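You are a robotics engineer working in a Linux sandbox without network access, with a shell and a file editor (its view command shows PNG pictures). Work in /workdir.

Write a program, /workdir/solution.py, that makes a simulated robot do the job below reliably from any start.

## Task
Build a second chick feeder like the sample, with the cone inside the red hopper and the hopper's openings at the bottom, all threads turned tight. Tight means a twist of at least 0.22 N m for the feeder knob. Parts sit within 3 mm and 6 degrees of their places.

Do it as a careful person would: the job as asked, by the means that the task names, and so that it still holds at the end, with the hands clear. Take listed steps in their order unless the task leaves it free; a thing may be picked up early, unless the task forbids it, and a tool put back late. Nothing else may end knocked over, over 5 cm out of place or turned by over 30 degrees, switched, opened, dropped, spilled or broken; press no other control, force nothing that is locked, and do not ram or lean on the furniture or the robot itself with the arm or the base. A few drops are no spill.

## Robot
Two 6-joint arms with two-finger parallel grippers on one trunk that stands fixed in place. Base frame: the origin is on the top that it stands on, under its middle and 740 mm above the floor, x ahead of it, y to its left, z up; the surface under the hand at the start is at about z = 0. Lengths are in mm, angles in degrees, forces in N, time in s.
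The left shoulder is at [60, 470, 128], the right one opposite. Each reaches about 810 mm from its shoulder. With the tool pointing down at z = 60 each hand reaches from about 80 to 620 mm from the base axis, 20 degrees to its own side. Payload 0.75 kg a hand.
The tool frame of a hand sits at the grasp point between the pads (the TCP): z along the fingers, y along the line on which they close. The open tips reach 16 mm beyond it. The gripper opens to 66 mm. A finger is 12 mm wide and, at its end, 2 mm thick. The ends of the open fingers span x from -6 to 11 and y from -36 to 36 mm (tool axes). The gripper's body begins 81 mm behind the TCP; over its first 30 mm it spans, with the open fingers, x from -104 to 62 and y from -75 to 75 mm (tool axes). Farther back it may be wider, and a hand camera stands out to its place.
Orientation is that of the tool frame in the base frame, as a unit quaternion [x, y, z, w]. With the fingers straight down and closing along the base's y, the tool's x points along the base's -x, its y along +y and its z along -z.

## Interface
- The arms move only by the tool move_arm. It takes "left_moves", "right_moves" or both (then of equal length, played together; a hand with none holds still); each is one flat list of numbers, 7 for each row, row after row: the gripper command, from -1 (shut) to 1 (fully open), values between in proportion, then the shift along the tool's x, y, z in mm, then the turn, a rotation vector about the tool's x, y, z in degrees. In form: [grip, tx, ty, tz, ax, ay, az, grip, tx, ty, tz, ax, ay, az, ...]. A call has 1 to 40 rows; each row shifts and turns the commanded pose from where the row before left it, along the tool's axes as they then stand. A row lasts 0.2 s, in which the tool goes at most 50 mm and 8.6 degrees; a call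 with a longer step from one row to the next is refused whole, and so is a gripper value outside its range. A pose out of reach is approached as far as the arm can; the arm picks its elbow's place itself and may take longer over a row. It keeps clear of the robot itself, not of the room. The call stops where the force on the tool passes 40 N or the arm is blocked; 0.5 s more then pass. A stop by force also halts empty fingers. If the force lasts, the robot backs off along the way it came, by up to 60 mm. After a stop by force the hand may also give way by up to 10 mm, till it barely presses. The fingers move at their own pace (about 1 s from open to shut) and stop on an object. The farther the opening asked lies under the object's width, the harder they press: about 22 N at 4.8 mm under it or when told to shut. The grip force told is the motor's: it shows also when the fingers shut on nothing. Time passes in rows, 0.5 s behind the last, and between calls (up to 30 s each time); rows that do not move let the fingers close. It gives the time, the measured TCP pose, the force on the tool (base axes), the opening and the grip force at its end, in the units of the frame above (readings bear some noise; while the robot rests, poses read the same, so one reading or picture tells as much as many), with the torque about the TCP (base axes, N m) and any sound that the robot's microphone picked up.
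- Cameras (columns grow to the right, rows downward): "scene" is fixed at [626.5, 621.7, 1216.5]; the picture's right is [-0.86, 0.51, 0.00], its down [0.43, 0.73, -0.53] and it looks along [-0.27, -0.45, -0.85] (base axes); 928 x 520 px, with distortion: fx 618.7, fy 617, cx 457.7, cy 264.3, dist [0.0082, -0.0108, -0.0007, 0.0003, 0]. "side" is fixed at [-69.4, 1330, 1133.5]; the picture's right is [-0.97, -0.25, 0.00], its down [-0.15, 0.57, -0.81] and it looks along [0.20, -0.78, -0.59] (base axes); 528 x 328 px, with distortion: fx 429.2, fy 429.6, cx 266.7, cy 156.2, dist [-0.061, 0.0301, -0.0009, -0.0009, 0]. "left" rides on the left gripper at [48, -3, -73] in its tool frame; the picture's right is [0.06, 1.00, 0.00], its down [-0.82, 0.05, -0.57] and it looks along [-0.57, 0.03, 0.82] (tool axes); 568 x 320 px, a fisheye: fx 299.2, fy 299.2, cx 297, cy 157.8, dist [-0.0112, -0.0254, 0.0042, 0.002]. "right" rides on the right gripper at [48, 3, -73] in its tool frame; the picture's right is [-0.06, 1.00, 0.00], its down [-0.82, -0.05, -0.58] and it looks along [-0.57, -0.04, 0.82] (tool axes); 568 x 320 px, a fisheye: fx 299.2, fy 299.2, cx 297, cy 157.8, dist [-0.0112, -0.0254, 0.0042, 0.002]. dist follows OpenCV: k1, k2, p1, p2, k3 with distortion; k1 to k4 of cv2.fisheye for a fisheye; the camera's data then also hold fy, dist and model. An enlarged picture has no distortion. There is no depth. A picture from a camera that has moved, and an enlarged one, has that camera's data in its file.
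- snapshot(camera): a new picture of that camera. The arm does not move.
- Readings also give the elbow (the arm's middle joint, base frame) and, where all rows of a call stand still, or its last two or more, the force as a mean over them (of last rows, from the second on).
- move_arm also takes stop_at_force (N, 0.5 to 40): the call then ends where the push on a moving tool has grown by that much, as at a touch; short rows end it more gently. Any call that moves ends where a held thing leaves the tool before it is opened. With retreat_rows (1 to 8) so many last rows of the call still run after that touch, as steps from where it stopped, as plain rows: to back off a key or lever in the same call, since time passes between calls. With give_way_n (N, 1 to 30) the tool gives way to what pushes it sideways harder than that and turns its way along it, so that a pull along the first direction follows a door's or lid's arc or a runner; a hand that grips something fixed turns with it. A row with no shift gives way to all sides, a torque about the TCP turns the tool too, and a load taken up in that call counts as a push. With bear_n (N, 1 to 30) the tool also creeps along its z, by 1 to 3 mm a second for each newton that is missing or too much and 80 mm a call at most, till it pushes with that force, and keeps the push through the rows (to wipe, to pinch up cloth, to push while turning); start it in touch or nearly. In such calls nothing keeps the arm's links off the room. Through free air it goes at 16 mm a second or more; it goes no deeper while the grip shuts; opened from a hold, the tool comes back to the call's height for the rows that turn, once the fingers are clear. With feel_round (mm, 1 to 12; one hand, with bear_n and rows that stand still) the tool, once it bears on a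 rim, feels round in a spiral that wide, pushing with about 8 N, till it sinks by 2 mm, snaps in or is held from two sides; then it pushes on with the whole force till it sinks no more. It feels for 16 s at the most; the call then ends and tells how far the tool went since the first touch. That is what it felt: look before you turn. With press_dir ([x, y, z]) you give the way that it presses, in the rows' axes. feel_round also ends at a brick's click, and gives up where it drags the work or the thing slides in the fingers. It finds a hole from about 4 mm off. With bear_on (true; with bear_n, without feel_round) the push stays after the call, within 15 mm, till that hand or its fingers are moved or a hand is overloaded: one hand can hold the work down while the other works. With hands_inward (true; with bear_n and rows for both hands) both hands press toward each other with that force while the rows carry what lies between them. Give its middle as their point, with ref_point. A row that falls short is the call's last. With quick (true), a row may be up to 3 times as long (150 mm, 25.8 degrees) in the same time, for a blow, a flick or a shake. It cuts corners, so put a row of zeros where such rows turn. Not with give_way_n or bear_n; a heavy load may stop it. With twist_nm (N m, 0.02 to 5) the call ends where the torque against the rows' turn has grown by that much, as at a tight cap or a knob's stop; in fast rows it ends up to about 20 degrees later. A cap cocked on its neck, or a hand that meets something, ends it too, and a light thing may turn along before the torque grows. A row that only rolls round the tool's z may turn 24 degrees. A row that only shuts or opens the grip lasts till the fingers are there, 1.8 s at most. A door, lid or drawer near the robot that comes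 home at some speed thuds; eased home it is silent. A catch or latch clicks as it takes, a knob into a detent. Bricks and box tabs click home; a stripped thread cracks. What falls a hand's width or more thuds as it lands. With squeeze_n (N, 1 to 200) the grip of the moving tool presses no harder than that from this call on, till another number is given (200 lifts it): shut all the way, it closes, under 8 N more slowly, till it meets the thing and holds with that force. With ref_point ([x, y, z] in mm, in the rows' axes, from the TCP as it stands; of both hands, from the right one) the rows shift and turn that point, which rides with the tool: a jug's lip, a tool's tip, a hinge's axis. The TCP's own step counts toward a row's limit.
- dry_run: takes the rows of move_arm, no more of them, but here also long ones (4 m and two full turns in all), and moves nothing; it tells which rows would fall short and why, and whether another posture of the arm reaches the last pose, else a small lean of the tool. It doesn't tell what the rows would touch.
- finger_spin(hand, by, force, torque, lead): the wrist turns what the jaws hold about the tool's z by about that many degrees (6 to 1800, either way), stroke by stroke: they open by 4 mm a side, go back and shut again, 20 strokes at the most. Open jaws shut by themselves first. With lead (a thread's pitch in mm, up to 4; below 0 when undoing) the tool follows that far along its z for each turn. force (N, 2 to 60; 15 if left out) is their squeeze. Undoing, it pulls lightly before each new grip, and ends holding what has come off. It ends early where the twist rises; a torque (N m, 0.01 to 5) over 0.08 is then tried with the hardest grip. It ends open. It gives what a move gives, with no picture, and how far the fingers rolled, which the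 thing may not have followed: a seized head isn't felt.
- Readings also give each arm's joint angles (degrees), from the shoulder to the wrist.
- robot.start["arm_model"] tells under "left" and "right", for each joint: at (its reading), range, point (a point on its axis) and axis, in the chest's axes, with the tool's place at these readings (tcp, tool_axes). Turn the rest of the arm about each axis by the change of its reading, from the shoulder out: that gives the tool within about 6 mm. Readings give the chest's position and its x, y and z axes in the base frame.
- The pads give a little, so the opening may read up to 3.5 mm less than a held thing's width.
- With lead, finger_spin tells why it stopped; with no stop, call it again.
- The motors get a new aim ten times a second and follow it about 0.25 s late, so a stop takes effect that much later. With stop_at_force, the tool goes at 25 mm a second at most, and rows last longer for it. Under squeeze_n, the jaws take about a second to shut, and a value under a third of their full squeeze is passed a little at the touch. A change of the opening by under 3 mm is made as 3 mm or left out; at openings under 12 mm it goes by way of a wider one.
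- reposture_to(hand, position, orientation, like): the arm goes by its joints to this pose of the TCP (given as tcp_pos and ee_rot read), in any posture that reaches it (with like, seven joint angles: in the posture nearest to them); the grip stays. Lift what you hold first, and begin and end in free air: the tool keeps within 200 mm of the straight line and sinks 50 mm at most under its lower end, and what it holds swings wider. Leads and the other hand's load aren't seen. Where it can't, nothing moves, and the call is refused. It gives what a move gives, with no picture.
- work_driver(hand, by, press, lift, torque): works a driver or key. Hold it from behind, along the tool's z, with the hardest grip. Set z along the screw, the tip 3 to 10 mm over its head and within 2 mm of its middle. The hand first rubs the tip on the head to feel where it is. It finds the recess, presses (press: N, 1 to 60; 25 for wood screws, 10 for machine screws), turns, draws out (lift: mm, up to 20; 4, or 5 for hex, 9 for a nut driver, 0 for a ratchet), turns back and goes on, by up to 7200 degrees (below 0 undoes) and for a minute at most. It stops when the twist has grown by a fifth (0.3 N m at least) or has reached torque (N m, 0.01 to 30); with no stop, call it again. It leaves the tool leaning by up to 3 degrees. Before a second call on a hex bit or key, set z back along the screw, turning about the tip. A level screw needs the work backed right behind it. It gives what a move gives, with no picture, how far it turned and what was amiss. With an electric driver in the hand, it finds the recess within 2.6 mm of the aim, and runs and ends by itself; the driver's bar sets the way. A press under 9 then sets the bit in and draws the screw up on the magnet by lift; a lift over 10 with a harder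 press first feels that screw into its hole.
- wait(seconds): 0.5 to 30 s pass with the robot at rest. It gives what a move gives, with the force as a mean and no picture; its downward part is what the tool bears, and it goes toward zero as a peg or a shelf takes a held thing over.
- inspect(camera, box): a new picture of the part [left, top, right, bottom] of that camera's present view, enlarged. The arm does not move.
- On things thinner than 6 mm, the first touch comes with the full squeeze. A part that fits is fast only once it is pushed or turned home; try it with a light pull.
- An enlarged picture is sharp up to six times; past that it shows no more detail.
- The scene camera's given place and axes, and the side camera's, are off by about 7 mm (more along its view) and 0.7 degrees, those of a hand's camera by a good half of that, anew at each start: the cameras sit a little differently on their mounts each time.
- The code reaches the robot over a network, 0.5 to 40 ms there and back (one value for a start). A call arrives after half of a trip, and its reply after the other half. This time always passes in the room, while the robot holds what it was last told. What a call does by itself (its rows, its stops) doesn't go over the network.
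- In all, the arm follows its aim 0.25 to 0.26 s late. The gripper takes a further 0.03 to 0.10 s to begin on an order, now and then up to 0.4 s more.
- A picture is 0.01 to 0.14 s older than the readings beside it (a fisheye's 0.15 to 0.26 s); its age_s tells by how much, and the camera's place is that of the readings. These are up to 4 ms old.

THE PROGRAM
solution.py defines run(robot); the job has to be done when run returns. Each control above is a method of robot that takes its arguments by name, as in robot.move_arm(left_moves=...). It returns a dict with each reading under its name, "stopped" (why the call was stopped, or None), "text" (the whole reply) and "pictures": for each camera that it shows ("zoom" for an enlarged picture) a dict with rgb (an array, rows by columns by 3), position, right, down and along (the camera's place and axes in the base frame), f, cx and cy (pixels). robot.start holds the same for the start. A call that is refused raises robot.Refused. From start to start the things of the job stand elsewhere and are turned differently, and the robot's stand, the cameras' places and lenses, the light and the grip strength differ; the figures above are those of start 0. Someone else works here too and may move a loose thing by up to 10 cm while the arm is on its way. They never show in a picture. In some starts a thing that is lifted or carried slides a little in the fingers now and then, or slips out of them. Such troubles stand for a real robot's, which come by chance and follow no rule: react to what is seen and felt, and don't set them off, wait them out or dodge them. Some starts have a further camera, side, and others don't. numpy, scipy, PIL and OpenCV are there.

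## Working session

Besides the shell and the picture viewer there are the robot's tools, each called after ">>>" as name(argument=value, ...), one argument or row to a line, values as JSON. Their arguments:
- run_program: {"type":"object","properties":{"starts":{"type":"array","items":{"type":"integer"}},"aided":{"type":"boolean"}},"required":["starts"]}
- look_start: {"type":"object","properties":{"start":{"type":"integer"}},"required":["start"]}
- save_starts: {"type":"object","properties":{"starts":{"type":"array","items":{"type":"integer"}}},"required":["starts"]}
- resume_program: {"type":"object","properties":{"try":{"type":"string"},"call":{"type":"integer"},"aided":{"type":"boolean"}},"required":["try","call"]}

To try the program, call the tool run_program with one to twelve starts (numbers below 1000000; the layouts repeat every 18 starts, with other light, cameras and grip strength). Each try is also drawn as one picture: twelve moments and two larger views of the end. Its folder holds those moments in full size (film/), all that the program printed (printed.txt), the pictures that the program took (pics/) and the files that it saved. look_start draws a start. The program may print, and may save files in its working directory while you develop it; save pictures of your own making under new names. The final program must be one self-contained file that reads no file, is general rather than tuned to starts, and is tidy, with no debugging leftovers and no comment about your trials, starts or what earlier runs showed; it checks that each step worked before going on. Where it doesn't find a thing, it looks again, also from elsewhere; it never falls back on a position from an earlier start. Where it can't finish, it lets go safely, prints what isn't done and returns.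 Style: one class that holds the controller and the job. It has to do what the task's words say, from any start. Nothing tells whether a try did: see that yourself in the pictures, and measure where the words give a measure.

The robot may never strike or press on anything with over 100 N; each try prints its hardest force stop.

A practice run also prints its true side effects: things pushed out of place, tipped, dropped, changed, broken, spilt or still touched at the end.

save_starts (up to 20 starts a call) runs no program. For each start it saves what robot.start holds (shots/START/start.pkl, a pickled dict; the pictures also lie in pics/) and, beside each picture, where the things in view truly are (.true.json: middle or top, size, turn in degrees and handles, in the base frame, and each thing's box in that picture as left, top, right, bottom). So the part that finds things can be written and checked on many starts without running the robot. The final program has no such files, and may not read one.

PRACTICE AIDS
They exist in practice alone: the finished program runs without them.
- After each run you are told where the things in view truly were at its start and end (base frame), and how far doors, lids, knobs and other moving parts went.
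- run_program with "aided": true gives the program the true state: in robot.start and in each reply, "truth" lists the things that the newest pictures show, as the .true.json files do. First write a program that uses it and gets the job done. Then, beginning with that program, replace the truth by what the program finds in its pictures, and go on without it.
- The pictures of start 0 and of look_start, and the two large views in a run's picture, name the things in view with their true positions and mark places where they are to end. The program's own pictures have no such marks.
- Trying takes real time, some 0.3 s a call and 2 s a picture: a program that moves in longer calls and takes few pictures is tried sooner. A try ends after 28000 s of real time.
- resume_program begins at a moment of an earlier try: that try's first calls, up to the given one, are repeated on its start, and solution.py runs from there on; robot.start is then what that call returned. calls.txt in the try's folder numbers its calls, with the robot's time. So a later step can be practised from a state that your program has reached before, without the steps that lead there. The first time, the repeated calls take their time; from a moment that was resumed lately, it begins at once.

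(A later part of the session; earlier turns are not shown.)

```bash
cd /workdir && sed -n 84,166p src/b_vision.py; cat src/c_motion.py
```

```text
        hull = cv2.convexHull(np.clip(project(view, points[ahead]), -8000, 8000).astype(np.int32))
        cv2.fillConvexPoly(view.blind, hull, 1)
        cv2.polylines(view.blind, [hull], True, 1, 2 * int(view.focal / 120) + 3)


def in_sight(view, pixels):
    rows, columns = view.blind.shape
    inside = (pixels > 3).all(-1) & (pixels < (columns - 4, rows - 4)).all(-1)
    inside[inside] = view.blind[pixels[inside][:, 1].astype(int), pixels[inside][:, 0].astype(int)] == 0
    return inside


def screened(profile, points, eye, margin=0.6):
    """Tells for each point whether the solid of revolution hides it from the eye."""
    span = length(eye - points)[:, None]
    ray = (eye - points) / span
    x, y, z = points.T[..., None]
    dx, dy, dz = ray.T[..., None]
    low, high = profile[:-1], profile[1:]
    flat = np.abs(high[:, 1] - low[:, 1]) < 1e-6
    reach = (low[flat, 1] - z) / np.where(np.abs(dz) < 1e-9, 1e-9, dz)
    radius = np.hypot(x + reach * dx, y + reach * dy)
    inner, outer = np.sort([low[flat, 0], high[flat, 0]], axis=0)
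    hidden = ((reach > margin) & (reach < span) & (radius >= inner) & (radius < outer)).any(1)
    low, rise = low[~flat], (high - low)[~flat]
    slope = rise[:, 0] / rise[:, 1]
    level = low[:, 0] + slope * (z - low[:, 1])
    a = dx * dx + dy * dy - (slope * dz)**2
    b = x * dx + y * dy - level * slope * dz
    square = b * b - a * (x * x + y * y - level**2)
    for sign in (1, -1):
        reach = (-b + sign * np.sqrt(np.maximum(square, 0))) / np.where(np.abs(a) < 1e-9, 1e-9, a)
        share = (z + reach * dz - low[:, 1]) / rise[:, 1]
        hidden |= ((square > 1e-3) & (reach > margin) & (reach < span) & (share >= 0) & (share <= 1)).any(1)
    return hidden


def outline(part, eye, step):
    """Points and tangents on the rims and side contours of a part, as seen from the eye."""
    circles = [(0, 0, *part.profile[i, ::-1]) for i in part.rims]
    circles += [(x, y, *part.sockets) for x, y in SOCKETS] if part.sockets else []
    points, tangents = [], []
    for x, y, z, radius in circles:
        count = int(np.clip(2 * np.pi * radius / step, 8, 160))
        angle = (np.arange(count) + 0.37) * 2 * np.pi / count
        points.append(np.c_[x + radius * np.cos(angle), y + radius * np.sin(angle), z + 0 * angle])
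        tangents.append(np.c_[-np.sin(angle), np.cos(angle), 0 * angle])
    for low, rise in zip(part.profile[:-1], np.diff(part.profile, axis=0)):
        if rise[1] < 2.4:
            continue
        cosine = (low[0] + rise[0] * (eye[2] - low[1]) / rise[1]) / max(length(eye[:2]), 1e-6)
        if abs(cosine) > 0.98:
            continue
        count = int(np.clip(length(rise) / step, 1, 40))
        radius, z = (low + rise * (np.arange(count)[:, None] + 0.5) / count).T
        for angle in np.arctan2(eye[1], eye[0]) + np.arccos(cosine) * np.array([1, -1]):
            points.append(np.c_[radius * np.cos(angle), radius * np.sin(angle), z])
            along = np.array([rise[0] * np.cos(angle), rise[0] * np.sin(angle), rise[1]])
            tangents.append(np.tile(along / length(rise), (count, 1)))
    return np.vstack(points), np.vstack(tangents)


def edge_points(model, eye, step, screens=()):
    """Points and tangents on the model's edges that the eye can see, in the model's frame."""
    points, tangents = [], []
    for name, pose in model.pieces:
        if SOLIDS[name].rims:
            on_part, along = outline(SOLIDS[name], carry(invert(pose), eye), step)
            points.append(carry(pose, on_part))
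            tangents.append(along @ pose[:3, :3].T)
    for start, end in np.array(model.lines, float):
        count = int(length(end - start) / step) + 1
        points.append(start + (end - start) * (np.arange(count)[:, None] + 0.5) / count)
        tangents.append(np.tile((end - start) / length(end - start), (count, 1)))
    points, tangents = np.vstack(points), np.vstack(tangents)
    for name, pose in model.pieces + list(screens):
        back = invert(pose)
        seen = ~screened(SOLIDS[name].profile, carry(back, points), carry(back, eye))
        points, tangents = points[seen], tangents[seen]
    return points, tangents


def visible_edges(view, model, pose, spacing=7):
# ----------------------------------------------------------------------- controller and job

class FeederBuilder:
    def __init__(self, robot):
        self.robot = robot
        self.reading = robot.start
        self.lenses = robot.start["pictures"]
        self.arms = {}
        self.things = {}  # poses of the dish, the loose parts, the rack and the sample
        self.slots = RACK_SLOTS.tolist()  # places in the rack that still hold a bar
        self.fitted = []  # (name, pose on the dish) of the parts that are in place
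        self.sightings = []  # views of the dish, from which the arms' errors are reckoned
        self.surveyed = self.dish_is_placed = False
        self.random, self.unrest = np.random.default_rng(0), 0  # chance varies a choice that keeps failing
        self.bad_spots = []  # columns round the places where a part couldn't be set down
        self.last_places = {}  # where parts were when they were last seen or held
        for hand in HANDS:
            shoulder = np.add(robot.start["arm_model"][hand]["point"][1], robot.start["chest position"])
            mount = invert(self.read_pose(hand)) @ camera_of(self.lenses[hand])
            self.arms[hand] = SimpleNamespace(
                shoulder=shoulder, given_mount=mount, seen_mount=mount, mount=mount, offsets=np.zeros(6),
                aim=backward(shoulder, self.read_pose(hand)), sag=np.zeros(6), sense=np.zeros(6),
                opening=OPEN, held=None)

    # ---- where things are

    def read_pose(self, hand):
        return frame(Rotation.from_quat(self.reading[hand + "_ee_rot"]).as_matrix(), self.reading[hand + "_tcp_pos"])

    def joints(self, hand):
        return backward(self.arms[hand].shoulder, self.read_pose(hand))

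    def tool_at(self, hand, joints):
        return forward(self.arms[hand].shoulder, joints + self.arms[hand].offsets)

    def tool(self, hand):
        return self.tool_at(hand, self.joints(hand))

    def joints_for(self, hand, pose):
        return backward(self.arms[hand].shoulder, pose) - self.arms[hand].offsets

    def width(self, hand):
        return self.reading[hand + "_grip_width"]

    def is_holding(self, hand):
        held = self.arms[hand].held
        return held is not None and -4.5 < self.width(hand) - GRIPS[held.name].width < 2

    def push(self, hand, way=DOWN):
        return -np.dot(self.reading[hand + "_ft_force"], way)

    def bearing(self, hand, point):
        x, y = np.subtract(point[:2], self.arms[hand].shoulder[:2])
        return np.degrees(np.arctan2(y, x))

    def distance(self, hand, point):
        return length(np.subtract(point[:2], self.arms[hand].shoulder[:2]))

    def nearest_first(self, point):
        return sorted(HANDS, key=lambda hand: self.distance(hand, point))

    def reaches(self, hand, pose, spare=0.0):
        """Whether the joints allow the pose, with the arm clear of the mast."""
        joints = self.joints_for(hand, pose)
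        links = np.linspace(self.arms[hand].shoulder, carry(pose, (0, 0, -WRIST_TO_TCP)), 20)
        return bool(((joints > JOINT_LOW + spare) & (joints < JOINT_HIGH - spare)).all()
                    and length(links[:, :2]).min() > 60 + spare)

    def model(self, name):
        if name == "dish":
            return model_of([("dish", np.eye(4))] + self.fitted)
        if name == "rack":
            return rack_model(self.slots)
        return feeder_model() if name == "sample" else part_model(name)

    def pieces(self, without=None):
        """(name, pose) of all that stands on the table, but for the part at the pose `without`."""
        pieces = [(name, pose @ place) for thing, pose in self.things.items() if pose is not without
                  for name, place in self.model(thing).pieces]
        return [(name, pose) for name, pose in pieces if without is None or not np.allclose(pose, without)]

    def limbs(self, hand):
        """Balls (middle, radius) along the hand and the forearm."""
        arm, tool = self.arms[hand], self.tool(hand)
        azimuth, rise = (self.joints(hand) + arm.offsets)[:2]
        elbow = arm.shoulder + UPPER_ARM * euler("ZY", [azimuth, -rise])[:, 0]
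        wrist = carry(tool, (0, 0, -WRIST_TO_TCP))
        balls = [(carry(tool, point), radius) for point, radius in (
            ((0, 0, -25), 45), ((0, 45, -90), 42), ((0, -45, -90), 42), ((0, 0, -150), 45), ((-75, 0, -130), 40))]
        return balls + [(point, 45) for point in np.linspace(wrist, elbow, 6)]

    def obstacles(self, hand, without=None, both_arms=False):
        columns = [(0, 0, 50, 0, 75), (0, 0, 24, 75, 900), *self.bad_spots]
        columns += [(*arm.shoulder[:2], 105, 0, 130) for arm in self.arms.values()]
        if both_arms:
            columns += [(x, y, r, z - r, z + r) for (x, y, z), r in self.limbs(OTHER[hand])]
        if "rack" in self.things:
            columns += [(*carry(self.things["rack"], (0, y, 0))[:2], 58, 0, RACK_TOP) for y in (-62, 0, 62)]
        if "sample" in self.things:
            columns.append((*self.things["sample"][:2, 3], 88, 0, 110))
        return columns + [column for name, pose in self.pieces(without) for column in columns_of(name, pose)]

    def hull(self, hand):
        """Points on the hand and on what it holds, in the tool frame."""
        arm = self.arms[hand]
        points = [HAND_BODY, finger_points(max(self.width(hand), arm.opening))]
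        if arm.held:
            points.append(carry(arm.held.pose, solid_points(arm.held.name)))
        return np.vstack(points)

    # ---- moving

    def send(self, hand, aims, **options):
        """Commands the arm through the given joint angles."""
        arm = self.arms[hand]
        last, rows = forward(arm.shoulder, arm.aim), []
        for aim in [*aims, aims[-1]]:
            goal = forward(arm.shoulder, aim)
            step = invert(last) @ goal
            count = int(max(length(step[:3, 3]) / 48, length(vector_of(step)) / 8.4)) + 1
            poses = [between(last, goal, share) for share in np.linspace(0, 1, count + 1)]
            for step in (invert(before) @ after for before, after in zip(poses, poses[1:])):
                rows.append([2 * arm.opening / OPEN - 1, *step[:3, 3], *vector_of(step)])
            last = goal
        astray = False
        for first in range(0, len(rows), 40):
            moves = [float(value) for row in rows[first:first + 40] for value in row]
            self.reading = self.robot.move_arm(**{hand + "_moves": moves}, **options)
            astray = astray or "out of reach" in self.reading["text"]
            if self.reading["stopped"]:
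                break
        arm.aim = aims[-1]
        if astray or self.reading["stopped"]:
            arm.aim, arm.sense = self.joints(hand) + arm.sag, np.zeros(6)
        if arm.held and not arm.opening and not self.is_holding(hand):
            raise Setback(f"the {arm.held.name} isn't between the fingers any more")
        return not self.reading["stopped"]

    def bend_elbow(self, hand):
        """Draws in a stretched arm. Tipping the tool past the wrist's end bends the elbow the right way."""
        if self.reading[hand + "_joint angles"][3] < 24:
            azimuth, rise, bend, _, _, roll = self.joints(hand)
            self.send(hand, [np.array([azimuth, rise - bend / 2 + 6, 1, 0, 138, roll])])
            self.send(hand, [self.joints(hand) + (0, 15, 30, 0, -22, 0)])

    def follow(self, hand, path, touching=False, **options):
        """Takes the joints through the path, aiming ahead of each by its play and its sag."""
        arm = self.arms[hand]
        anchor, aims = self.joints(hand), []
        for joints in np.clip(path, JOINT_LOW - 4, JOINT_HIGH + 4):
            turning = np.abs(joints - anchor) > 0.06
            arm.sense = np.where(turning, np.sign(joints - anchor), arm.sense)
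            anchor = np.where(turning, joints, anchor)
            aims.append(joints + arm.sag + arm.sense * JOINT_PLAY)
        unhindered = self.send(hand, aims, **options)
        if unhindered and not touching:
            arm.sag = np.clip(arm.aim - self.joints(hand) - arm.sense * JOINT_PLAY, -4, 4)
        return unhindered

    def glide(self, hand, goal, pace=12.0, **options):
        """Moves the tool along a straight line, by pace mm a row on average."""
        start = self.tool(hand)
        step = invert(start) @ goal
        rows = int(max(length(step[:3, 3]) / pace, length(vector_of(step)) / 5)) + 3
        shares = np.sin(np.linspace(0, np.pi / 2, rows + 1)[1:])
        return self.follow(hand, [self.joints_for(hand, between(start, goal, s)) for s in shares], **options)

    def advance(self, hand, goal, point, stride=3.0, way=DOWN, slack=0.0, beyond=0.0, push=9.0):
        """Steps a point of the tool one way to where goal has it, or that far beyond, or till it pushes.

        Each step steers out what the point is off to the side by more than slack. Never turning
        back keeps the joints' friction steady. Returns how far short of its goal the point stays.
        """
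        arm, target = self.arms[hand], carry(goal, point)
        miss = target - carry(self.tool(hand), point)
        free, trailing = self.push(hand, way), 0.0
        for _ in range(60):
            gap, pushed = miss @ way, self.push(hand, way) - free
            if gap + beyond < 0.7 or pushed > push + 7 * (trailing <= 2) or trailing > 1.1 * push:
                break
            step = min(max(gap / 3, 3), stride, gap + beyond + 0.3)
            aside = (miss - gap * way) * max(0, 1 - slack / (length(miss - gap * way) + 1e-6))
            if not self.shift_aim(hand, step * way + 0.7 * aside):
                return (target - carry(self.tool(hand), point)) @ way
            miss = target - carry(self.tool(hand), point)
            trailing = max(0, trailing + step - 1.1 * (gap - miss @ way))
            if trailing < 1:
                free = (free + self.push(hand, way)) / 2
                arm.sag = arm.aim - self.joints(hand) - arm.sense * JOINT_PLAY
        return miss @ way

    def rising(self, hand, pose, height):
        """Poses from this one up to the height, drawn in or out as far as the arm's reach asks."""
        poses = [pose]
        outward = toward(self.bearing(hand, pose[:3, 3]))
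        while poses[-1][2, 3] < height - 1:
            higher = moved(poses[-1], (0, 0, min(20, height - poses[-1][2, 3])))
            options = (moved(higher, shift * outward) for shift in sorted(range(-100, 60, 5), key=abs))
            higher = next((option for option in options if self.reaches(hand, option)), None)
            if higher is None:
                break
            poses.append(higher)
        return poses

    def route(self, hand, goal, height):
        """Joint angles that lead up to the height, across and down to the goal, in steps of a row."""
        up, down = self.rising(hand, self.tool(hand), height), self.rising(hand, goal, height)[::-1]
        start, end = self.joints_for(hand, up[-1]), self.joints_for(hand, down[0])
        rows = int(max(np.abs((end - start) / (3.5, 3.5, 5, 6, 6, 7.5)).max(), 1)) + 1
        across = []
        for share in np.linspace(0, 1, rows + 1)[1:-1]:
            pose = self.tool_at(hand, start + share * (end - start))
            across.append(self.rising(hand, pose, up[-1][2, 3] + share * (down[0][2, 3] - up[-1][2, 3]))[-1])
        path = [self.joints_for(hand, pose) for pose in up + across + down]
        return path[1:-1] + [path[-1] + share * (path[-2] - path[-1]) for share in (0.4, 0.12, 0)]

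    def free_route(self, hand, goal, least=3.0):
        """A route that is clear of all that is known and high over all that may have moved, or None."""
        hull, columns, start = self.hull(hand), self.obstacles(hand, both_arms=True), self.tool(hand)
        wanted = min(14, *(clearance(carry(pose, hull), columns) - 3 for pose in (start, goal)))
        high = SAFE_HEIGHT - min(carry(moved(pose, -pose[:3, 3]), hull)[:, 2].min() for pose in (start, goal))
        step = invert(start) @ goal
        near = length(goal[:2, 3] - start[:2, 3]) < 90 and length(vector_of(step)) < 45 and wanted > 3
        best = (-np.inf, None)
        for height in [0, max(start[2, 3], goal[2, 3]) + 25] * bool(near) + [high, high + 40, high + 90, high - 40]:
            path = self.route(hand, goal, height)
            room = min(clearance(carry(self.tool_at(hand, joints), hull), columns) for joints in path)
            best = max(best, (room, path), key=lambda option: option[0])
            if room >= wanted:
                break
        return best[1] if best[0] >= min(wanted, least) else None

    def travel(self, hand, goal, detour=True):
        """Takes the tool to the goal; where there is no direct route, with both arms drawn back first."""
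        if not self.reaches(hand, goal, -4):
            raise Setback(f"the {hand} hand can't reach its goal")
        path = self.free_route(hand, goal)
        if path is None:
            for each in (OTHER[hand], hand) if detour else ():
                self.park(each)
            path = self.free_route(hand, goal, -1)
        if path is None:
            raise Setback(f"the {hand} hand has no free way")
        if not self.follow(hand, path):
            raise Setback(f"the {hand} hand met something on its way")

    def outlook(self, hand, bearing, radius=230.0, tilt=-8.0):
        """A pose high over the table at that bearing from the shoulder, counted toward the middle."""
        axes = euler("z", INWARD[hand] * bearing)
        return frame(pointing(INWARD[hand] * bearing, tilt),
                     self.arms[hand].shoulder * (1, 1, 0) + axes @ (radius, 0, 330))

    def park(self, hand):
        home = self.outlook(hand, 5, 270, 0)
        if length(home[:3, 3] - self.tool(hand)[:3, 3]) > 30:
            self.travel(hand, home, detour=False)

    def shift_aim(self, hand, shift):
        arm = self.arms[hand]
        aim, shares = forward(arm.shoulder, arm.aim), np.linspace(0, 1, int(length(shift) / 3.5) + 2)[1:]
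        return self.send(hand, [backward(arm.shoulder, moved(aim, share * shift)) for share in shares])

    def roll(self, hand, angle, **options):
        """Turns the last joint alone to that angle."""
        aim = self.arms[hand].aim
        angles = np.linspace(aim[5], angle, int(abs(angle - aim[5]) / 58) + 2)[1:]
        return self.send(hand, [np.r_[aim[:5], angle] for angle in angles], **options)

    def set_opening(self, hand, opening, **options):
        self.arms[hand].opening = float(np.clip(opening, 0, OPEN))
        self.send(hand, [self.arms[hand].aim], **options)
```

```bash
cd /workdir && cat src/d_look.py
```

```text
    # ---- looking

    def take_view(self, camera, target=None, radius=0.0):
        """A new picture; with a target, enlarged round a ball there. None if that is out of sight."""
        if target is None:
            picture = self.robot.snapshot(camera=camera)["pictures"][camera]
        else:
            lens = self.lenses[camera]
            eye = self.tool(camera) @ self.arms[camera].mount if camera in HANDS else camera_of(lens)
            x, y, z = carry(invert(eye), target)
            if z < 20:
                return None
            half = max(radius * length((x, y, z)) / z**2, 0.1)
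            corners = distort(lens, np.array([x, y]) / z + half * np.array([(-1, -1), (1, -1), (1, 1), (-1, 1)]))
            low = np.maximum(corners.min(0), 0).astype(int)
            high = np.minimum(corners.max(0), lens["rgb"].shape[1::-1]).astype(int)
            if (high - low).min() < 16:
                return None
            picture = self.robot.inspect(camera=camera, box=[*low.tolist(), *high.tolist()])["pictures"]["zoom"]
        eye, joints = camera_of(picture), None
        if camera in HANDS:
            arm = self.arms[camera]
            joints = backward(arm.shoulder, eye @ invert(arm.given_mount))
            eye = self.tool_at(camera, joints) @ arm.mount
        view = view_of(picture, eye)
        view.joints = joints
        return view

    def look(self, camera, target=None, radius=0.0):
        """A new view in which the robot's own hands are masked."""
        view = self.take_view(camera, target, radius)
        for hand in HANDS if view else ():
            tool, fingers = self.tool(hand), finger_points(self.width(hand))
            if hand == camera:
                tool = view.camera @ invert(self.arms[hand].mount)
            for side in (fingers[fingers[:, 1] > 0], fingers[fingers[:, 1] < 0]):
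                blot_out(view, carry(tool, side[side[:, 2] > -30]))
                blot_out(view, carry(tool, side[side[:, 2] < -25]))
            if hand != camera:
                for middle, size in self.limbs(hand)[1:]:
                    blot_out(view, middle + box_points((-0.75 * size,) * 3, (0.75 * size,) * 3, 99))
        return view

    def screens(self, without=()):
        """What may hide things: all parts on the table and in the hands, but those at the given poses."""
        pieces = self.pieces() + [(arm.held.name, self.tool(hand) @ arm.held.pose)
                                  for hand, arm in self.arms.items() if arm.held]
        return [(name, pose) for name, pose in pieces
                if not any(name == other and np.allclose(pose, place, atol=0.01) for other, place in without)]

    def measure(self, camera, name, guess, span=12.0, doubt=ON_TABLE, turns=(0,), own=None, others=()):
        """Fits a thing near the guess, or the other guesses, in an enlarged view; None if it isn't borne out."""
        model = self.model(name)
        size = max(length(carry(place, solid_points(part)) - model.middle).max() for part, place in model.pieces)
        size += 25 * bool(model.lines)
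        view = self.look(camera, carry(guess, model.middle), min(size, 125) + span + 4)
        if view is None:
            return None
        own = self.things.get(name, guess) if own is None else own
        view.screens = self.screens([(part, own @ place) for part, place in model.pieces])
        found = best_fit(view, model, [guess, *others], doubt, span, turns)
        found.view = view
        return found if found.score > 0.55 else None

    def viewpoints(self, hand, target, distances, tilts=(0, 20, 40, -15), turns=(0, 30, -30, 60, -60, 95, -95)):
        """Free poses from which the hand's camera has the target in the clear part of its picture."""
        hull, columns, screens = self.hull(hand), self.obstacles(hand, both_arms=True), self.screens()
        eye, sight = self.arms[hand].mount[:3, 3], euler("y", -21)[:, 2]
        for distance in distances:
            for tilt in tilts:
                for turn in turns:
                    axes = pointing(self.bearing(hand, target) + turn, tilt)
                    pose = frame(axes, target - axes @ (eye + distance * sight))
                    if not self.reaches(hand, pose, 4) or clearance(carry(pose, hull), columns) < 30:
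                        continue
                    if not any(screened(SOLIDS[name].profile, carry(invert(place), [target]),
                                        carry(invert(place), carry(pose, eye)), 60)[0]
                               for name, place in screens if name != "dish"):
                        yield pose

    def face(self, hand, target, distance, alone=True, **options):
        """Takes the hand's camera to where it sees the target well; False if there is no such place."""
        if alone:
            self.make_way(hand, target)
        for pose in self.viewpoints(hand, target, distance * np.array([1, 1.25, 1.55, 1.9]), **options):
            if self.free_route(hand, pose):
                self.travel(hand, pose)
                return True
        return False

    def make_way(self, hand, place):
        """Parks the other hand if it stands anywhere near the place."""
        if min(length(middle[:2] - place[:2]) for middle, _ in self.limbs(OTHER[hand])) < 330:
            self.park(OTHER[hand])

    # ---- finding the parts

    def tour(self, near=None):
        """Takes the hands to one outlook after another, first over a given place, and names each hand there."""
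        for hand in self.nearest_first(near) if near is not None else ():
            if self.face(hand, near * (1, 1, 0), 330):
                yield hand
        for radius, tilt, bearings in ((230, -8, (55, 25, 80, -5)), (380, -5, (40, 65, 15, -15)), (200, 12, (70, 40, 10))):
            for hand in HANDS:
                self.park(OTHER[hand])
                for bearing in bearings:
                    self.travel(hand, self.outlook(hand, bearing, radius, tilt))
                    yield hand

    def bare(self, view):
        """The view with all known things masked."""
        view = altered(view, blind=view.blind.copy(), slopes={})
        for part, pose in self.screens():
            blot_out(view, carry(pose, solid_points(part)))
        if "rack" in self.things:
            blot_out(view, carry(self.things["rack"], box_points((*-RACK_HALF, 0), (*RACK_HALF, RACK_TOP), 300)))
        return view

    def find_standing(self, hand, view, name, rough=False):
        """Spots a thing on the bare table in the view and confirms it in an enlarged one; or None."""
        model, colour = self.model(name), SOLIDS[name].colour if name in SOLIDS else "wood"
        small = name in ("bar", "cone", "tube", "lid", "knob")
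        turns = {"dish": (0, 17, 34), "ring": (0, 17, 34), "rack": (0, 180)}.get(name, (0,))
        if name == "dish" and self.fitted:
            model = model_of([piece for piece in model.pieces if piece[0] != "bar"])
            turns = np.arange(21) * SOCKET_STEP / 3
        places = box_points((-60, -720, 0), (700, 720, 0), 3 if small else 6)[::2]
        for score, guess in spot(self.bare(view), model, colour, places):
            if score > (0.5 if name == "sample" else 0.62):
                doubt = (30, 30, 20, 4, 4, 8) if rough else (25, 25, 2, 0.6, 0.6, 8)
                found = self.measure(hand, name, guess, 10 if small else 25, doubt, turns)
                if found and self.is_credible(name, found):
                    return found
        return None

    def is_credible(self, name, found, least_seen=0.8):
        if name == "sample":
            return True
        colour = SOLIDS[name].colour if name in SOLIDS else "wood"
        least = {"rack": 0.76, "dish": 0.62 if self.fitted else 0.68}.get(name, 0.68)
        return found.score > least and stands_out(found.view, self.model(name), found.pose, colour, least_seen) > 0.5

    def is_possible(self, view, name, pose):
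        """Whether the part could rest so, on the table or on something but in nothing, and be seen there."""
        points, columns = carry(pose, solid_points(name)), self.obstacles(HANDS[0])
        core = carry(pose, np.linspace((0, 0, 0), (0, 0, SOLIDS[name].height), 12))
        lowest = points[:, 2].min()
        return (lowest > -9 and (lowest < 9 or clearance(points, columns) < 4)
                and clearance(core, [column for column in columns if column[4] > 30]) > 0
                and share_in_sight(view, part_model(name), pose) > 0.5)

    def ledges(self):
        """Places on and beside the things against which a part doesn't stand out."""
        places = [carry(self.things["rack"], (x, y, z)) for x, z in ((-50, 0), (0, RACK_TOP), (50, 0)) for y in (-75, 0, 75)]
        on_top = any(part == "ring" for part, _ in self.fitted)
        for name, heights in (("dish", [14] + [SEAT["ring"] + 12] * on_top), ("ring", [6])):
            if name in self.things:
                places += [carry(self.things[name], (*socket, z)) for socket in SOCKETS for z in heights]
        return np.array(places)

    def examine(self, hand, name, guess):
        """Fits a fallen part in an enlarged view; None if it isn't there."""
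        middle = part_model(name).middle
        others = [guess @ end_over_end(name)] * (name == "cone")
        if name in ("lid", "knob"):
            others = [moved(rest, carry(guess, middle) - carry(rest, middle)) for rest in resting_poses(name)]
        found = self.measure(hand, name, guess, 6, ANYHOW, others=others)
        if found is None or not self.is_possible(found.view, name, found.pose):
            return None
        return found if found.score > 0.9 - 0.2 * share_in_sight(found.view, part_model(name), found.pose) else None

    def find_fallen(self, hand, view, name):
        """Spots a part that stands or lies on the table or on other things, and confirms it; or None."""
        view.screens = self.screens()
        for places in (patches(self.bare(view), name), self.ledges()):
            places = places[in_sight(view, project(view, places)) & (np.abs(places[:, :2] - (320, 0)) < (380, 700)).all(1)]
            results = [self.examine(hand, name, guess) for guess in spot_anyhow(view, name, places, self.is_possible)]
            if any(results):
                return max(filter(None, results), key=lambda found: found.score)
        return None

    def search(self, names, rough=False):
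        """Looks over the table till the named things are found. The sample only needs avoiding."""
        for count, hand in enumerate(self.tour()):
            view = self.look(hand)
            for name in names:
                found = name not in self.things and self.find_standing(hand, view, name, rough)
                if found:
                    self.things[name] = found.pose
            if all(name in self.things or (name == "sample" and count > 6) for name in names):
                return

    def require(self, name):
        if name not in self.things:
            self.search([name], rough=not self.surveyed)
        if name not in self.things:
            raise Setback(f"the {name} can't be found")

    # ---- calibration

    def sight_fingers(self, hand):
        """Finds where the camera truly sits, from the outline of the fingers against the dish."""
        arm, results = self.arms[hand], []
        for opening in (40, 24):
            self.set_opening(hand, opening)
            view = self.take_view(hand, carry(self.tool(hand), (0, 0, 8)), 50)
            view.camera = arm.given_mount
            guesses = [frame(position=depth * arm.given_mount[:3, 2]) for depth in (-8, 0, 8)]
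            results.append(best_fit(view, finger_model(self.width(hand)), guesses, (5, 5, 5, 0.4, 0.4, 0.4), 6))
        self.set_opening(hand, OPEN)
        tips = [carry(result.pose, (0, 0, FINGERTIP)) for result in results]
        if min(result.score for result in results) < 0.6 or length(tips[0] - tips[1]) > 2:
            return False
        arm.mount = arm.seen_mount = moved(arm.given_mount, (0, 0, FINGERTIP) - np.mean(tips, axis=0))
        return True

    def sight_dish(self, hand, spot_number):
        """Records one view of the dish for the calibration."""
        known = sum(sighting.hand == hand for sighting in self.sightings) >= 3
        found = self.measure(hand, "dish", self.things["dish"], 20 if known else 70, (40, 40, 25, 5, 5, 8),
                             (0,) if known else (0, 17, -17))
        if found is None or found.score < 0.68:
            return False
        self.sightings.append(SimpleNamespace(hand=hand, joints=found.view.joints, spot=spot_number,
                                              seen=invert(found.view.camera) @ found.pose))
        return True

    def solve_arms(self):
        """Fits joint offsets and camera mounts such that all views show the dish flat at one spot."""
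        middle, tip = (0, 0, 28), frame(position=(0, 0, FINGERTIP))
        spots = sorted({sighting.spot for sighting in self.sightings})

        def adopt(values):
            for arm, own in zip(self.arms.values(), values[:24].reshape(2, 12)):
                arm.offsets = own[:6]
                arm.mount = tip @ frame(rotation_of(own[6:9]), own[9:]) @ invert(tip) @ arm.seen_mount

        def dish_in(sighting):
            return self.tool_at(sighting.hand, sighting.joints) @ self.arms[sighting.hand].mount @ sighting.seen

        def misses(values):
            adopt(values)
            rows = []
            for sighting in self.sightings:
                x, y, yaw = values[24:].reshape(-1, 3)[spots.index(sighting.spot)]
                dish = dish_in(sighting)
                turns = dish[0, 2] * 57.3, dish[1, 2] * 57.3, wrap(yaw_of(dish) - yaw, SOCKET_STEP)
                rows.append(np.r_[(carry(dish, middle) - (x, y, 28)) / 0.5, np.divide(turns, 0.15)]
                            * min(1, 300 / length(sighting.seen[:3, 3])))
            return np.r_[np.ravel(rows), values[:24] / np.tile([2] * 6 + [0.4] * 3 + [0.4] * 3, 2)]

        latest = [dish_in([s for s in self.sightings if s.spot == number][-1]) for number in spots]
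        start = np.r_[np.ravel([np.r_[arm.offsets, np.zeros(6)] for arm in self.arms.values()]),
                      np.ravel([(*dish[:2, 3], yaw_of(dish)) for dish in latest])]
        result = least_squares(misses, start, loss="soft_l1", f_scale=2, max_nfev=25)
        adopt(result.x)
        x, y, yaw = result.x[-3:]
        self.things["dish"] = upright(x, y, 0, yaw)
        return np.abs(result.fun[:-24]).reshape(-1, 6).max(1)

    def calibrate(self, hand, count, new_spot=False):
        """Views the dish from very different postures and refits the arms after each view."""
        self.park(OTHER[hand])
        number = max((sighting.spot for sighting in self.sightings), default=0) + new_spot
        fingers_seen = self.arms[hand].seen_mount is not self.arms[hand].given_mount
        visited = []
        for _ in range(2 * count):
            dish = self.things["dish"][:3, 3] + (0, 0, 40)
            poses = [pose for pose in self.viewpoints(hand, dish, (300, 380, 480), turns=(0, 40, -40, 80, -80, 125, -125))
                     if pose[2, 3] > SAFE_HEIGHT + 25]
            nearest = min((length(pose[:3, 3] - dish) for pose in poses), default=0)
            poses = [pose for pose in poses if length(pose[:3, 3] - dish) < nearest + 130]
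            if not poses:
                break
            postures = [self.joints_for(hand, pose) * (2, 1, 1, 1, 1, 0.5) for pose in poses]
            novelty = [min((length(posture - old) for old in visited), default=0) for posture in postures]
            visited.append(postures[np.argmax(novelty)])
            if not self.free_route(hand, poses[np.argmax(novelty)]):
                continue
            self.travel(hand, poses[np.argmax(novelty)])
            if not self.sight_dish(hand, number):
                number += 1
                del self.things["dish"]
                self.require("dish")
                self.park(OTHER[hand])
                continue
            if self.solve_arms()[-1] > 12:
                number = self.sightings[-1].spot = number + 1
                self.solve_arms()
            if not fingers_seen:
                fingers_seen = self.sight_fingers(hand)
                self.solve_arms()
            count -= 1
            if count <= 0 and fingers_seen:
                return
        raise Setback(f"the {hand} hand's camera can't be calibrated")
```

```bash
cd /workdir && cat src/e_handle.py
```

```text
    # ---- choosing how to take a part

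    def best_heading(self, hand, place, steps, headings, opening, columns):
        """The heading at which the tool, at place @ turn @ step for all steps, has the most room."""
        hull = np.vstack([HAND_BODY, finger_points(opening)])
        best = SimpleNamespace(merit=-np.inf, room=-np.inf, heading=0.0)
        for heading in headings:
            poses = [upright(*place, heading) @ step for step in steps]
            if not all(self.reaches(hand, pose, 2) and carry(pose, HAND_BODY)[:, 2].min() > 5 for pose in poses):
                continue
            room = min(clearance(carry(pose, hull), columns) for pose in poses)
            strain = abs(wrap(heading - self.bearing(hand, place))) / 40 + self.random.uniform(0, self.unrest)
            strain += max(0, 50 - min(self.joints_for(hand, pose)[2] for pose in poses)) / 4
            if min(room, 14) - strain > best.merit:
                best = SimpleNamespace(merit=min(room, 14) - strain, room=room, heading=heading)
        return best

    def headings(self, hand, place):
        return self.bearing(hand, place) + np.arange(-165, 166, 15)

    def grips(self, name, tilts=None):
        """Poses of the tool in the frame of the part, which is counted as turned to the tool's heading."""
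        grip = GRIPS[name]
        return [frame(pointing(0, tilt), (0, aside, grip.height)) @ frame(position=(0, 0, -PINCH))
                for tilt in tilts or grip.tilts for aside in grip.asides]

    def way_in(self, name):
        """How far the tool stays back, along its fingers, for them to be over the part."""
        return min(SOLIDS[name].height - GRIPS[name].height, 60) + FINGERTIP - PINCH + 9

    def pick_heading(self, hand, name, pose, grip, without=None):
        steps = [grip @ frame(position=(0, 0, -back)) for back in (0, 20, self.way_in(name) + 35)]
        headings = self.headings(hand, pose[:3, 3])
        columns = self.obstacles(hand, pose if without is None else without)
        if name == "dish":
            columns += columns_of(name, pose)[:1]
            columns += [column for part, place in self.fitted for column in columns_of(part, moved(pose @ place, 6 * DOWN))]
        return self.best_heading(hand, pose[:3, 3], steps + [moved(grip, (0, 0, 35))], headings,
                                 GRIPS[name].opening, columns)

    def seat_heading(self, hand, name, seat, grip, headings=None, short=0.0):
        top = (ENTRY[name] if name == "bar" else ROD_TOP) + 14 - seat[2, 3]
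        steps = [moved(grip, (0, 0, z)) for z in (short, (short + top) / 2, top)]
        steps.append(steps[0] @ frame(position=(0, 0, -self.way_in(name))))
        headings = self.headings(hand, seat[:3, 3]) if headings is None else headings
        return self.best_heading(hand, seat[:3, 3], steps, headings, min(GRIPS[name].width + 6, OPEN),
                                 self.obstacles(hand))

    # ---- taking and holding

    def pick(self, hand, name, pose, grip, way, lift=32.0, short=0.0):
        """Takes the part from about that pose, with the grip counted from its frame turned that way."""
        arm, back = self.arms[hand], self.way_in(name)

        def grasp(distance):
            return turned_to(pose, way) @ grip @ frame(position=(0, 0, -distance))

        self.set_opening(hand, opening_for(name, pose))
        self.make_way(hand, pose[:3, 3])
        self.travel(hand, grasp(back + 35))
        pose = self.locate(hand, name, pose)
        for distance in (back + 18, back + 6):
            self.glide(hand, grasp(distance), 6)
        pose = self.locate(hand, name, pose)
        if self.advance(hand, grasp(0), (0, 0, PINCH), 8, grasp(0)[:3, 2]) > 4:
            self.let_go(hand, name)
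            raise Setback(f"the fingers didn't get round the {name}")
        self.set_opening(hand, 0)
        part = pose if SOLIDS[name].sockets else turned_to(pose, way)
        arm.held = SimpleNamespace(name=name, pose=invert(self.tool(hand)) @ part, grip=grip, short=short,
                                   twist=yaw_of(invert(turned_to(pose, way)) @ part), seated=not lift)
        if not self.is_holding(hand):
            self.let_go(hand, name)
            raise Setback(f"the fingers didn't close on the {name}")
        self.forget(name, pose)
        if lift:
            self.glide(hand, moved(self.tool(hand), (0, 0, lift)), 4)

    def forget(self, name, pose):
        """Notes that the part no longer stands at that pose."""
        self.last_places[name] = pose[:3, 3]
        if self.things.pop(name, None) is None:
            self.slots.remove(min(self.slots, key=lambda slot: length(self.slot_pose(slot)[:3, 3] - pose[:3, 3])))

    def slot_pose(self, slot):
        return self.things["rack"] @ upright(*slot, RACK_FOOT)

    def locate(self, hand, name, pose):
        """The pose of a part that should be near this one, from a new picture."""
        racked = name not in self.things
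        if racked:
            found = self.measure(hand, name, pose, 5, (6, 6, 1.2, 1, 1, 1), own=pose)
        elif name == "dish":
            found = self.measure(hand, name, pose)
            found = found if found and found.score > 0.58 else None
        elif lean_of(pose) > 4 or pose[2, 3] > 5:
            found = self.measure(hand, name, pose, 8, np.divide(ANYHOW, 2))
        else:
            found = self.measure(hand, name, pose)
            found = found if found and (found.score > 0.85 or self.is_credible(name, found, 0.25)) else None
        if found is None:
            self.forget(name, pose)
            raise Setback(f"the {name} isn't where it was")
        if racked:
            shift = found.pose[:3, 3] - pose[:3, 3]
            self.things["rack"] = moved(self.things["rack"], shift)
            return moved(pose, shift)
        if name in self.last_places and lean_of(found.pose) < 20 and is_reversed(found.view, name, found.pose):
            self.things[name] = found.pose @ end_over_end(name)
            raise Setback(f"the {name} stands upside down")
        self.things[name] = found.pose
        return found.pose

    def check_hold(self, hand):
        """Measures how the part sits between the fingers."""
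        arm = self.arms[hand]
        model, part = part_model(arm.held.name), SOLIDS[arm.held.name]
        middle = carry(arm.held.pose, model.middle)
        view = self.look(hand, carry(self.tool(hand), middle), max(part.radius, part.height / 3) + 12)
        view.camera = arm.mount
        guesses = [turned_about(arm.held.pose, (0, 0, PINCH), (0, swing, 0)) for swing in (0, 2.5, -2.5, 5, -5, 9, -9)]
        found = best_fit(view, model, guesses, (4, 1.5, 4, 2, 6, 2), 6)
        if found.score > 0.5:
            arm.held.pose = found.pose

    def let_go(self, hand, name):
        """Takes the push off, opens the fingers and draws them off the part."""
        self.arms[hand].held, self.last_places[name] = None, self.tool(hand)[:3, 3]
        self.follow(hand, [self.joints(hand)], touching=True)
        self.set_opening(hand, min(GRIPS[name].width + 8, OPEN))
        self.glide(hand, self.tool(hand) @ frame(position=(0, 0, -self.way_in(name))), 6)

    def ways_to_take(self, name, lying, angles, hands=HANDS):
        """How the hands can take the part if it lies so, at one of the angles (tilt to its axis, lean aside)."""
        hull = np.vstack([HAND_BODY, finger_points(opening_for(name, lying))])
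        rest = carry(lying, solid_points(name))[:, 2].min()
        columns = [column for column in self.obstacles(hands[0], self.things[name]) if rest < 6 or column[4] > rest + 19]
        for turn in [np.eye(4)] + [end_over_end(name)] * (name == "bar"):
            for rank, (tilt, lean) in enumerate(angles):
                grip = self.grips(name, (tilt,))[0] @ frame(position=(0, 0, -(2.5 + abs(lean) / 7) * (name == "bar")))
                way = (turned_to(lying, DOWN + (1e-3, 0, 0)) @ upright(yaw=lean))[:3, 0] * np.sign(tilt)
                steps = [turned_to(lying @ turn, way) @ grip @ frame(position=(0, 0, -back))
                         for back in (0, 20, self.way_in(name) + 35)]
                heights = carry(steps[0], hull)[:, 2]
                if lean_of(steps[0]) < 124 or heights.min() < -3 or heights[:len(HAND_BODY)].min() < 5:
                    continue
                for hand in (hand for hand in hands if all(self.reaches(hand, step, 2) for step in steps)):
                    room = min(clearance(carry(step, hull), columns) for step in steps)
                    strain = max(0, 50 - self.joints_for(hand, steps[0])[2]) / 4 + 3 * rank / len(angles)
                    merit = min(room, 14) - strain + self.random.uniform(0, self.unrest)
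                    if room > -4:
                        yield SimpleNamespace(merit=merit, room=room, hand=hand, turn=turn, tilt=tilt, grip=grip, way=way)

    def slants(self, name, lying):
        """The ways to take a lying part such that the hand can also hold it upright on the table."""
        return [take for take in self.ways_to_take(name, lying, SLANTS)
                if take.room > 1 and carry(take.grip, HAND_BODY)[:, 2].min() > 5]

    def take_lying(self, name, take):
        self.things[name] = self.things[name] @ take.turn
        self.pick(take.hand, name, self.things[name], take.grip, take.way)

    def lay_handy(self, name):
        """Moves a fallen part to where, and lays it such that, a hand can take it at a slant."""
        lying = self.things[name]
        spots, room = self.free_spots(SOLIDS[name].height / 2 + 20, lying)
        takes = self.ways_to_take(name, lying, ACROSS + FROM_BENEATH * int(lean_of(lying) > 118))
        for take in sorted(takes, key=lambda take: -take.merit)[:5]:
            costs = [abs(self.distance(take.hand, spot) - 440) + 2 * max(0, 70 - gap) for spot, gap in zip(spots, room)]
            for index in np.argsort(costs)[:300:10]:
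                for yaw in self.headings(take.hand, spots[index])[::2] if room[index] > 0 else ():
                    place = upright(*spots[index], 0, yaw) @ resting_poses(name)[1]
                    leaves = self.ways_to_take(name, place, [(take.tilt, 0)], (take.hand,))
                    if (any(leave.merit > 8 and np.allclose(leave.turn, np.eye(4)) for leave in leaves)
                            and any(slant.merit > 8 for slant in self.slants(name, place))):
                        self.take_lying(name, take)
                        return self.put_down(take.hand, turned_to(place, DOWN * np.sign(take.tilt)))
        self.forget(name, lying)
        raise Setback(f"no hand can get at the fallen {name}")

    def pick_fallen(self, name, seat):
        """Takes a lying part at a slant, such that the hand can also hold it upright. Tells which hand."""
        if not self.slants(name, self.things[name]):
            self.lay_handy(name)
        takes = self.slants(name, self.things[name])
        for take in takes if name == "bar" else ():
            take.merit += max(self.seat_heading(take.hand, name, seat, take.grip).merit, -30)
        take = max(takes, key=lambda take: take.merit)
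        self.take_lying(name, take)
        return take.hand

    # ---- setting down

    def put_down(self, hand, place):
        """Sets the held part down in that pose."""
        held = self.arms[hand].held
        place = place @ upright(yaw=held.twist)
        if held.name == "dish":
            self.glide(hand, moved(place @ invert(held.pose), (0, 0, 7)), 6)
        else:
            over = 30 + RACK_TOP * (held.name == "bar")
            self.travel(hand, moved(place @ invert(held.pose), (0, 0, over)))
            self.check_hold(hand)
            self.glide(hand, moved(place @ invert(held.pose), (0, 0, over - 18)), 5)
        if self.advance(hand, place @ invert(held.pose), held.pose[:3, 3], slack=1, beyond=4, push=6) > 10:
            self.bad_spots.append((*place[:2, 3], 30, 0, 10))
            raise Setback(f"the {held.name} can't be set down there")
        self.let_go(hand, held.name)
        self.things[held.name] = place

    def put_aside(self, hand):
        """Stands the held part on a free spot of the table; a bar goes back into the rack."""
        held = self.arms[hand].held
        if held.name == "bar":
            places = [self.slot_pose(slot)[:3, 3] for slot in RACK_SLOTS.tolist() if slot not in self.slots]
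        else:
            places = self.handy_places(hand, held.name)
        for place in places:
            leave = self.pick_heading(hand, held.name, upright(*place), held.grip)
            if leave.room > 5:
                return self.put_down(hand, upright(*place, leave.heading))
        raise Setback(f"there is no place to put the {held.name}")
```

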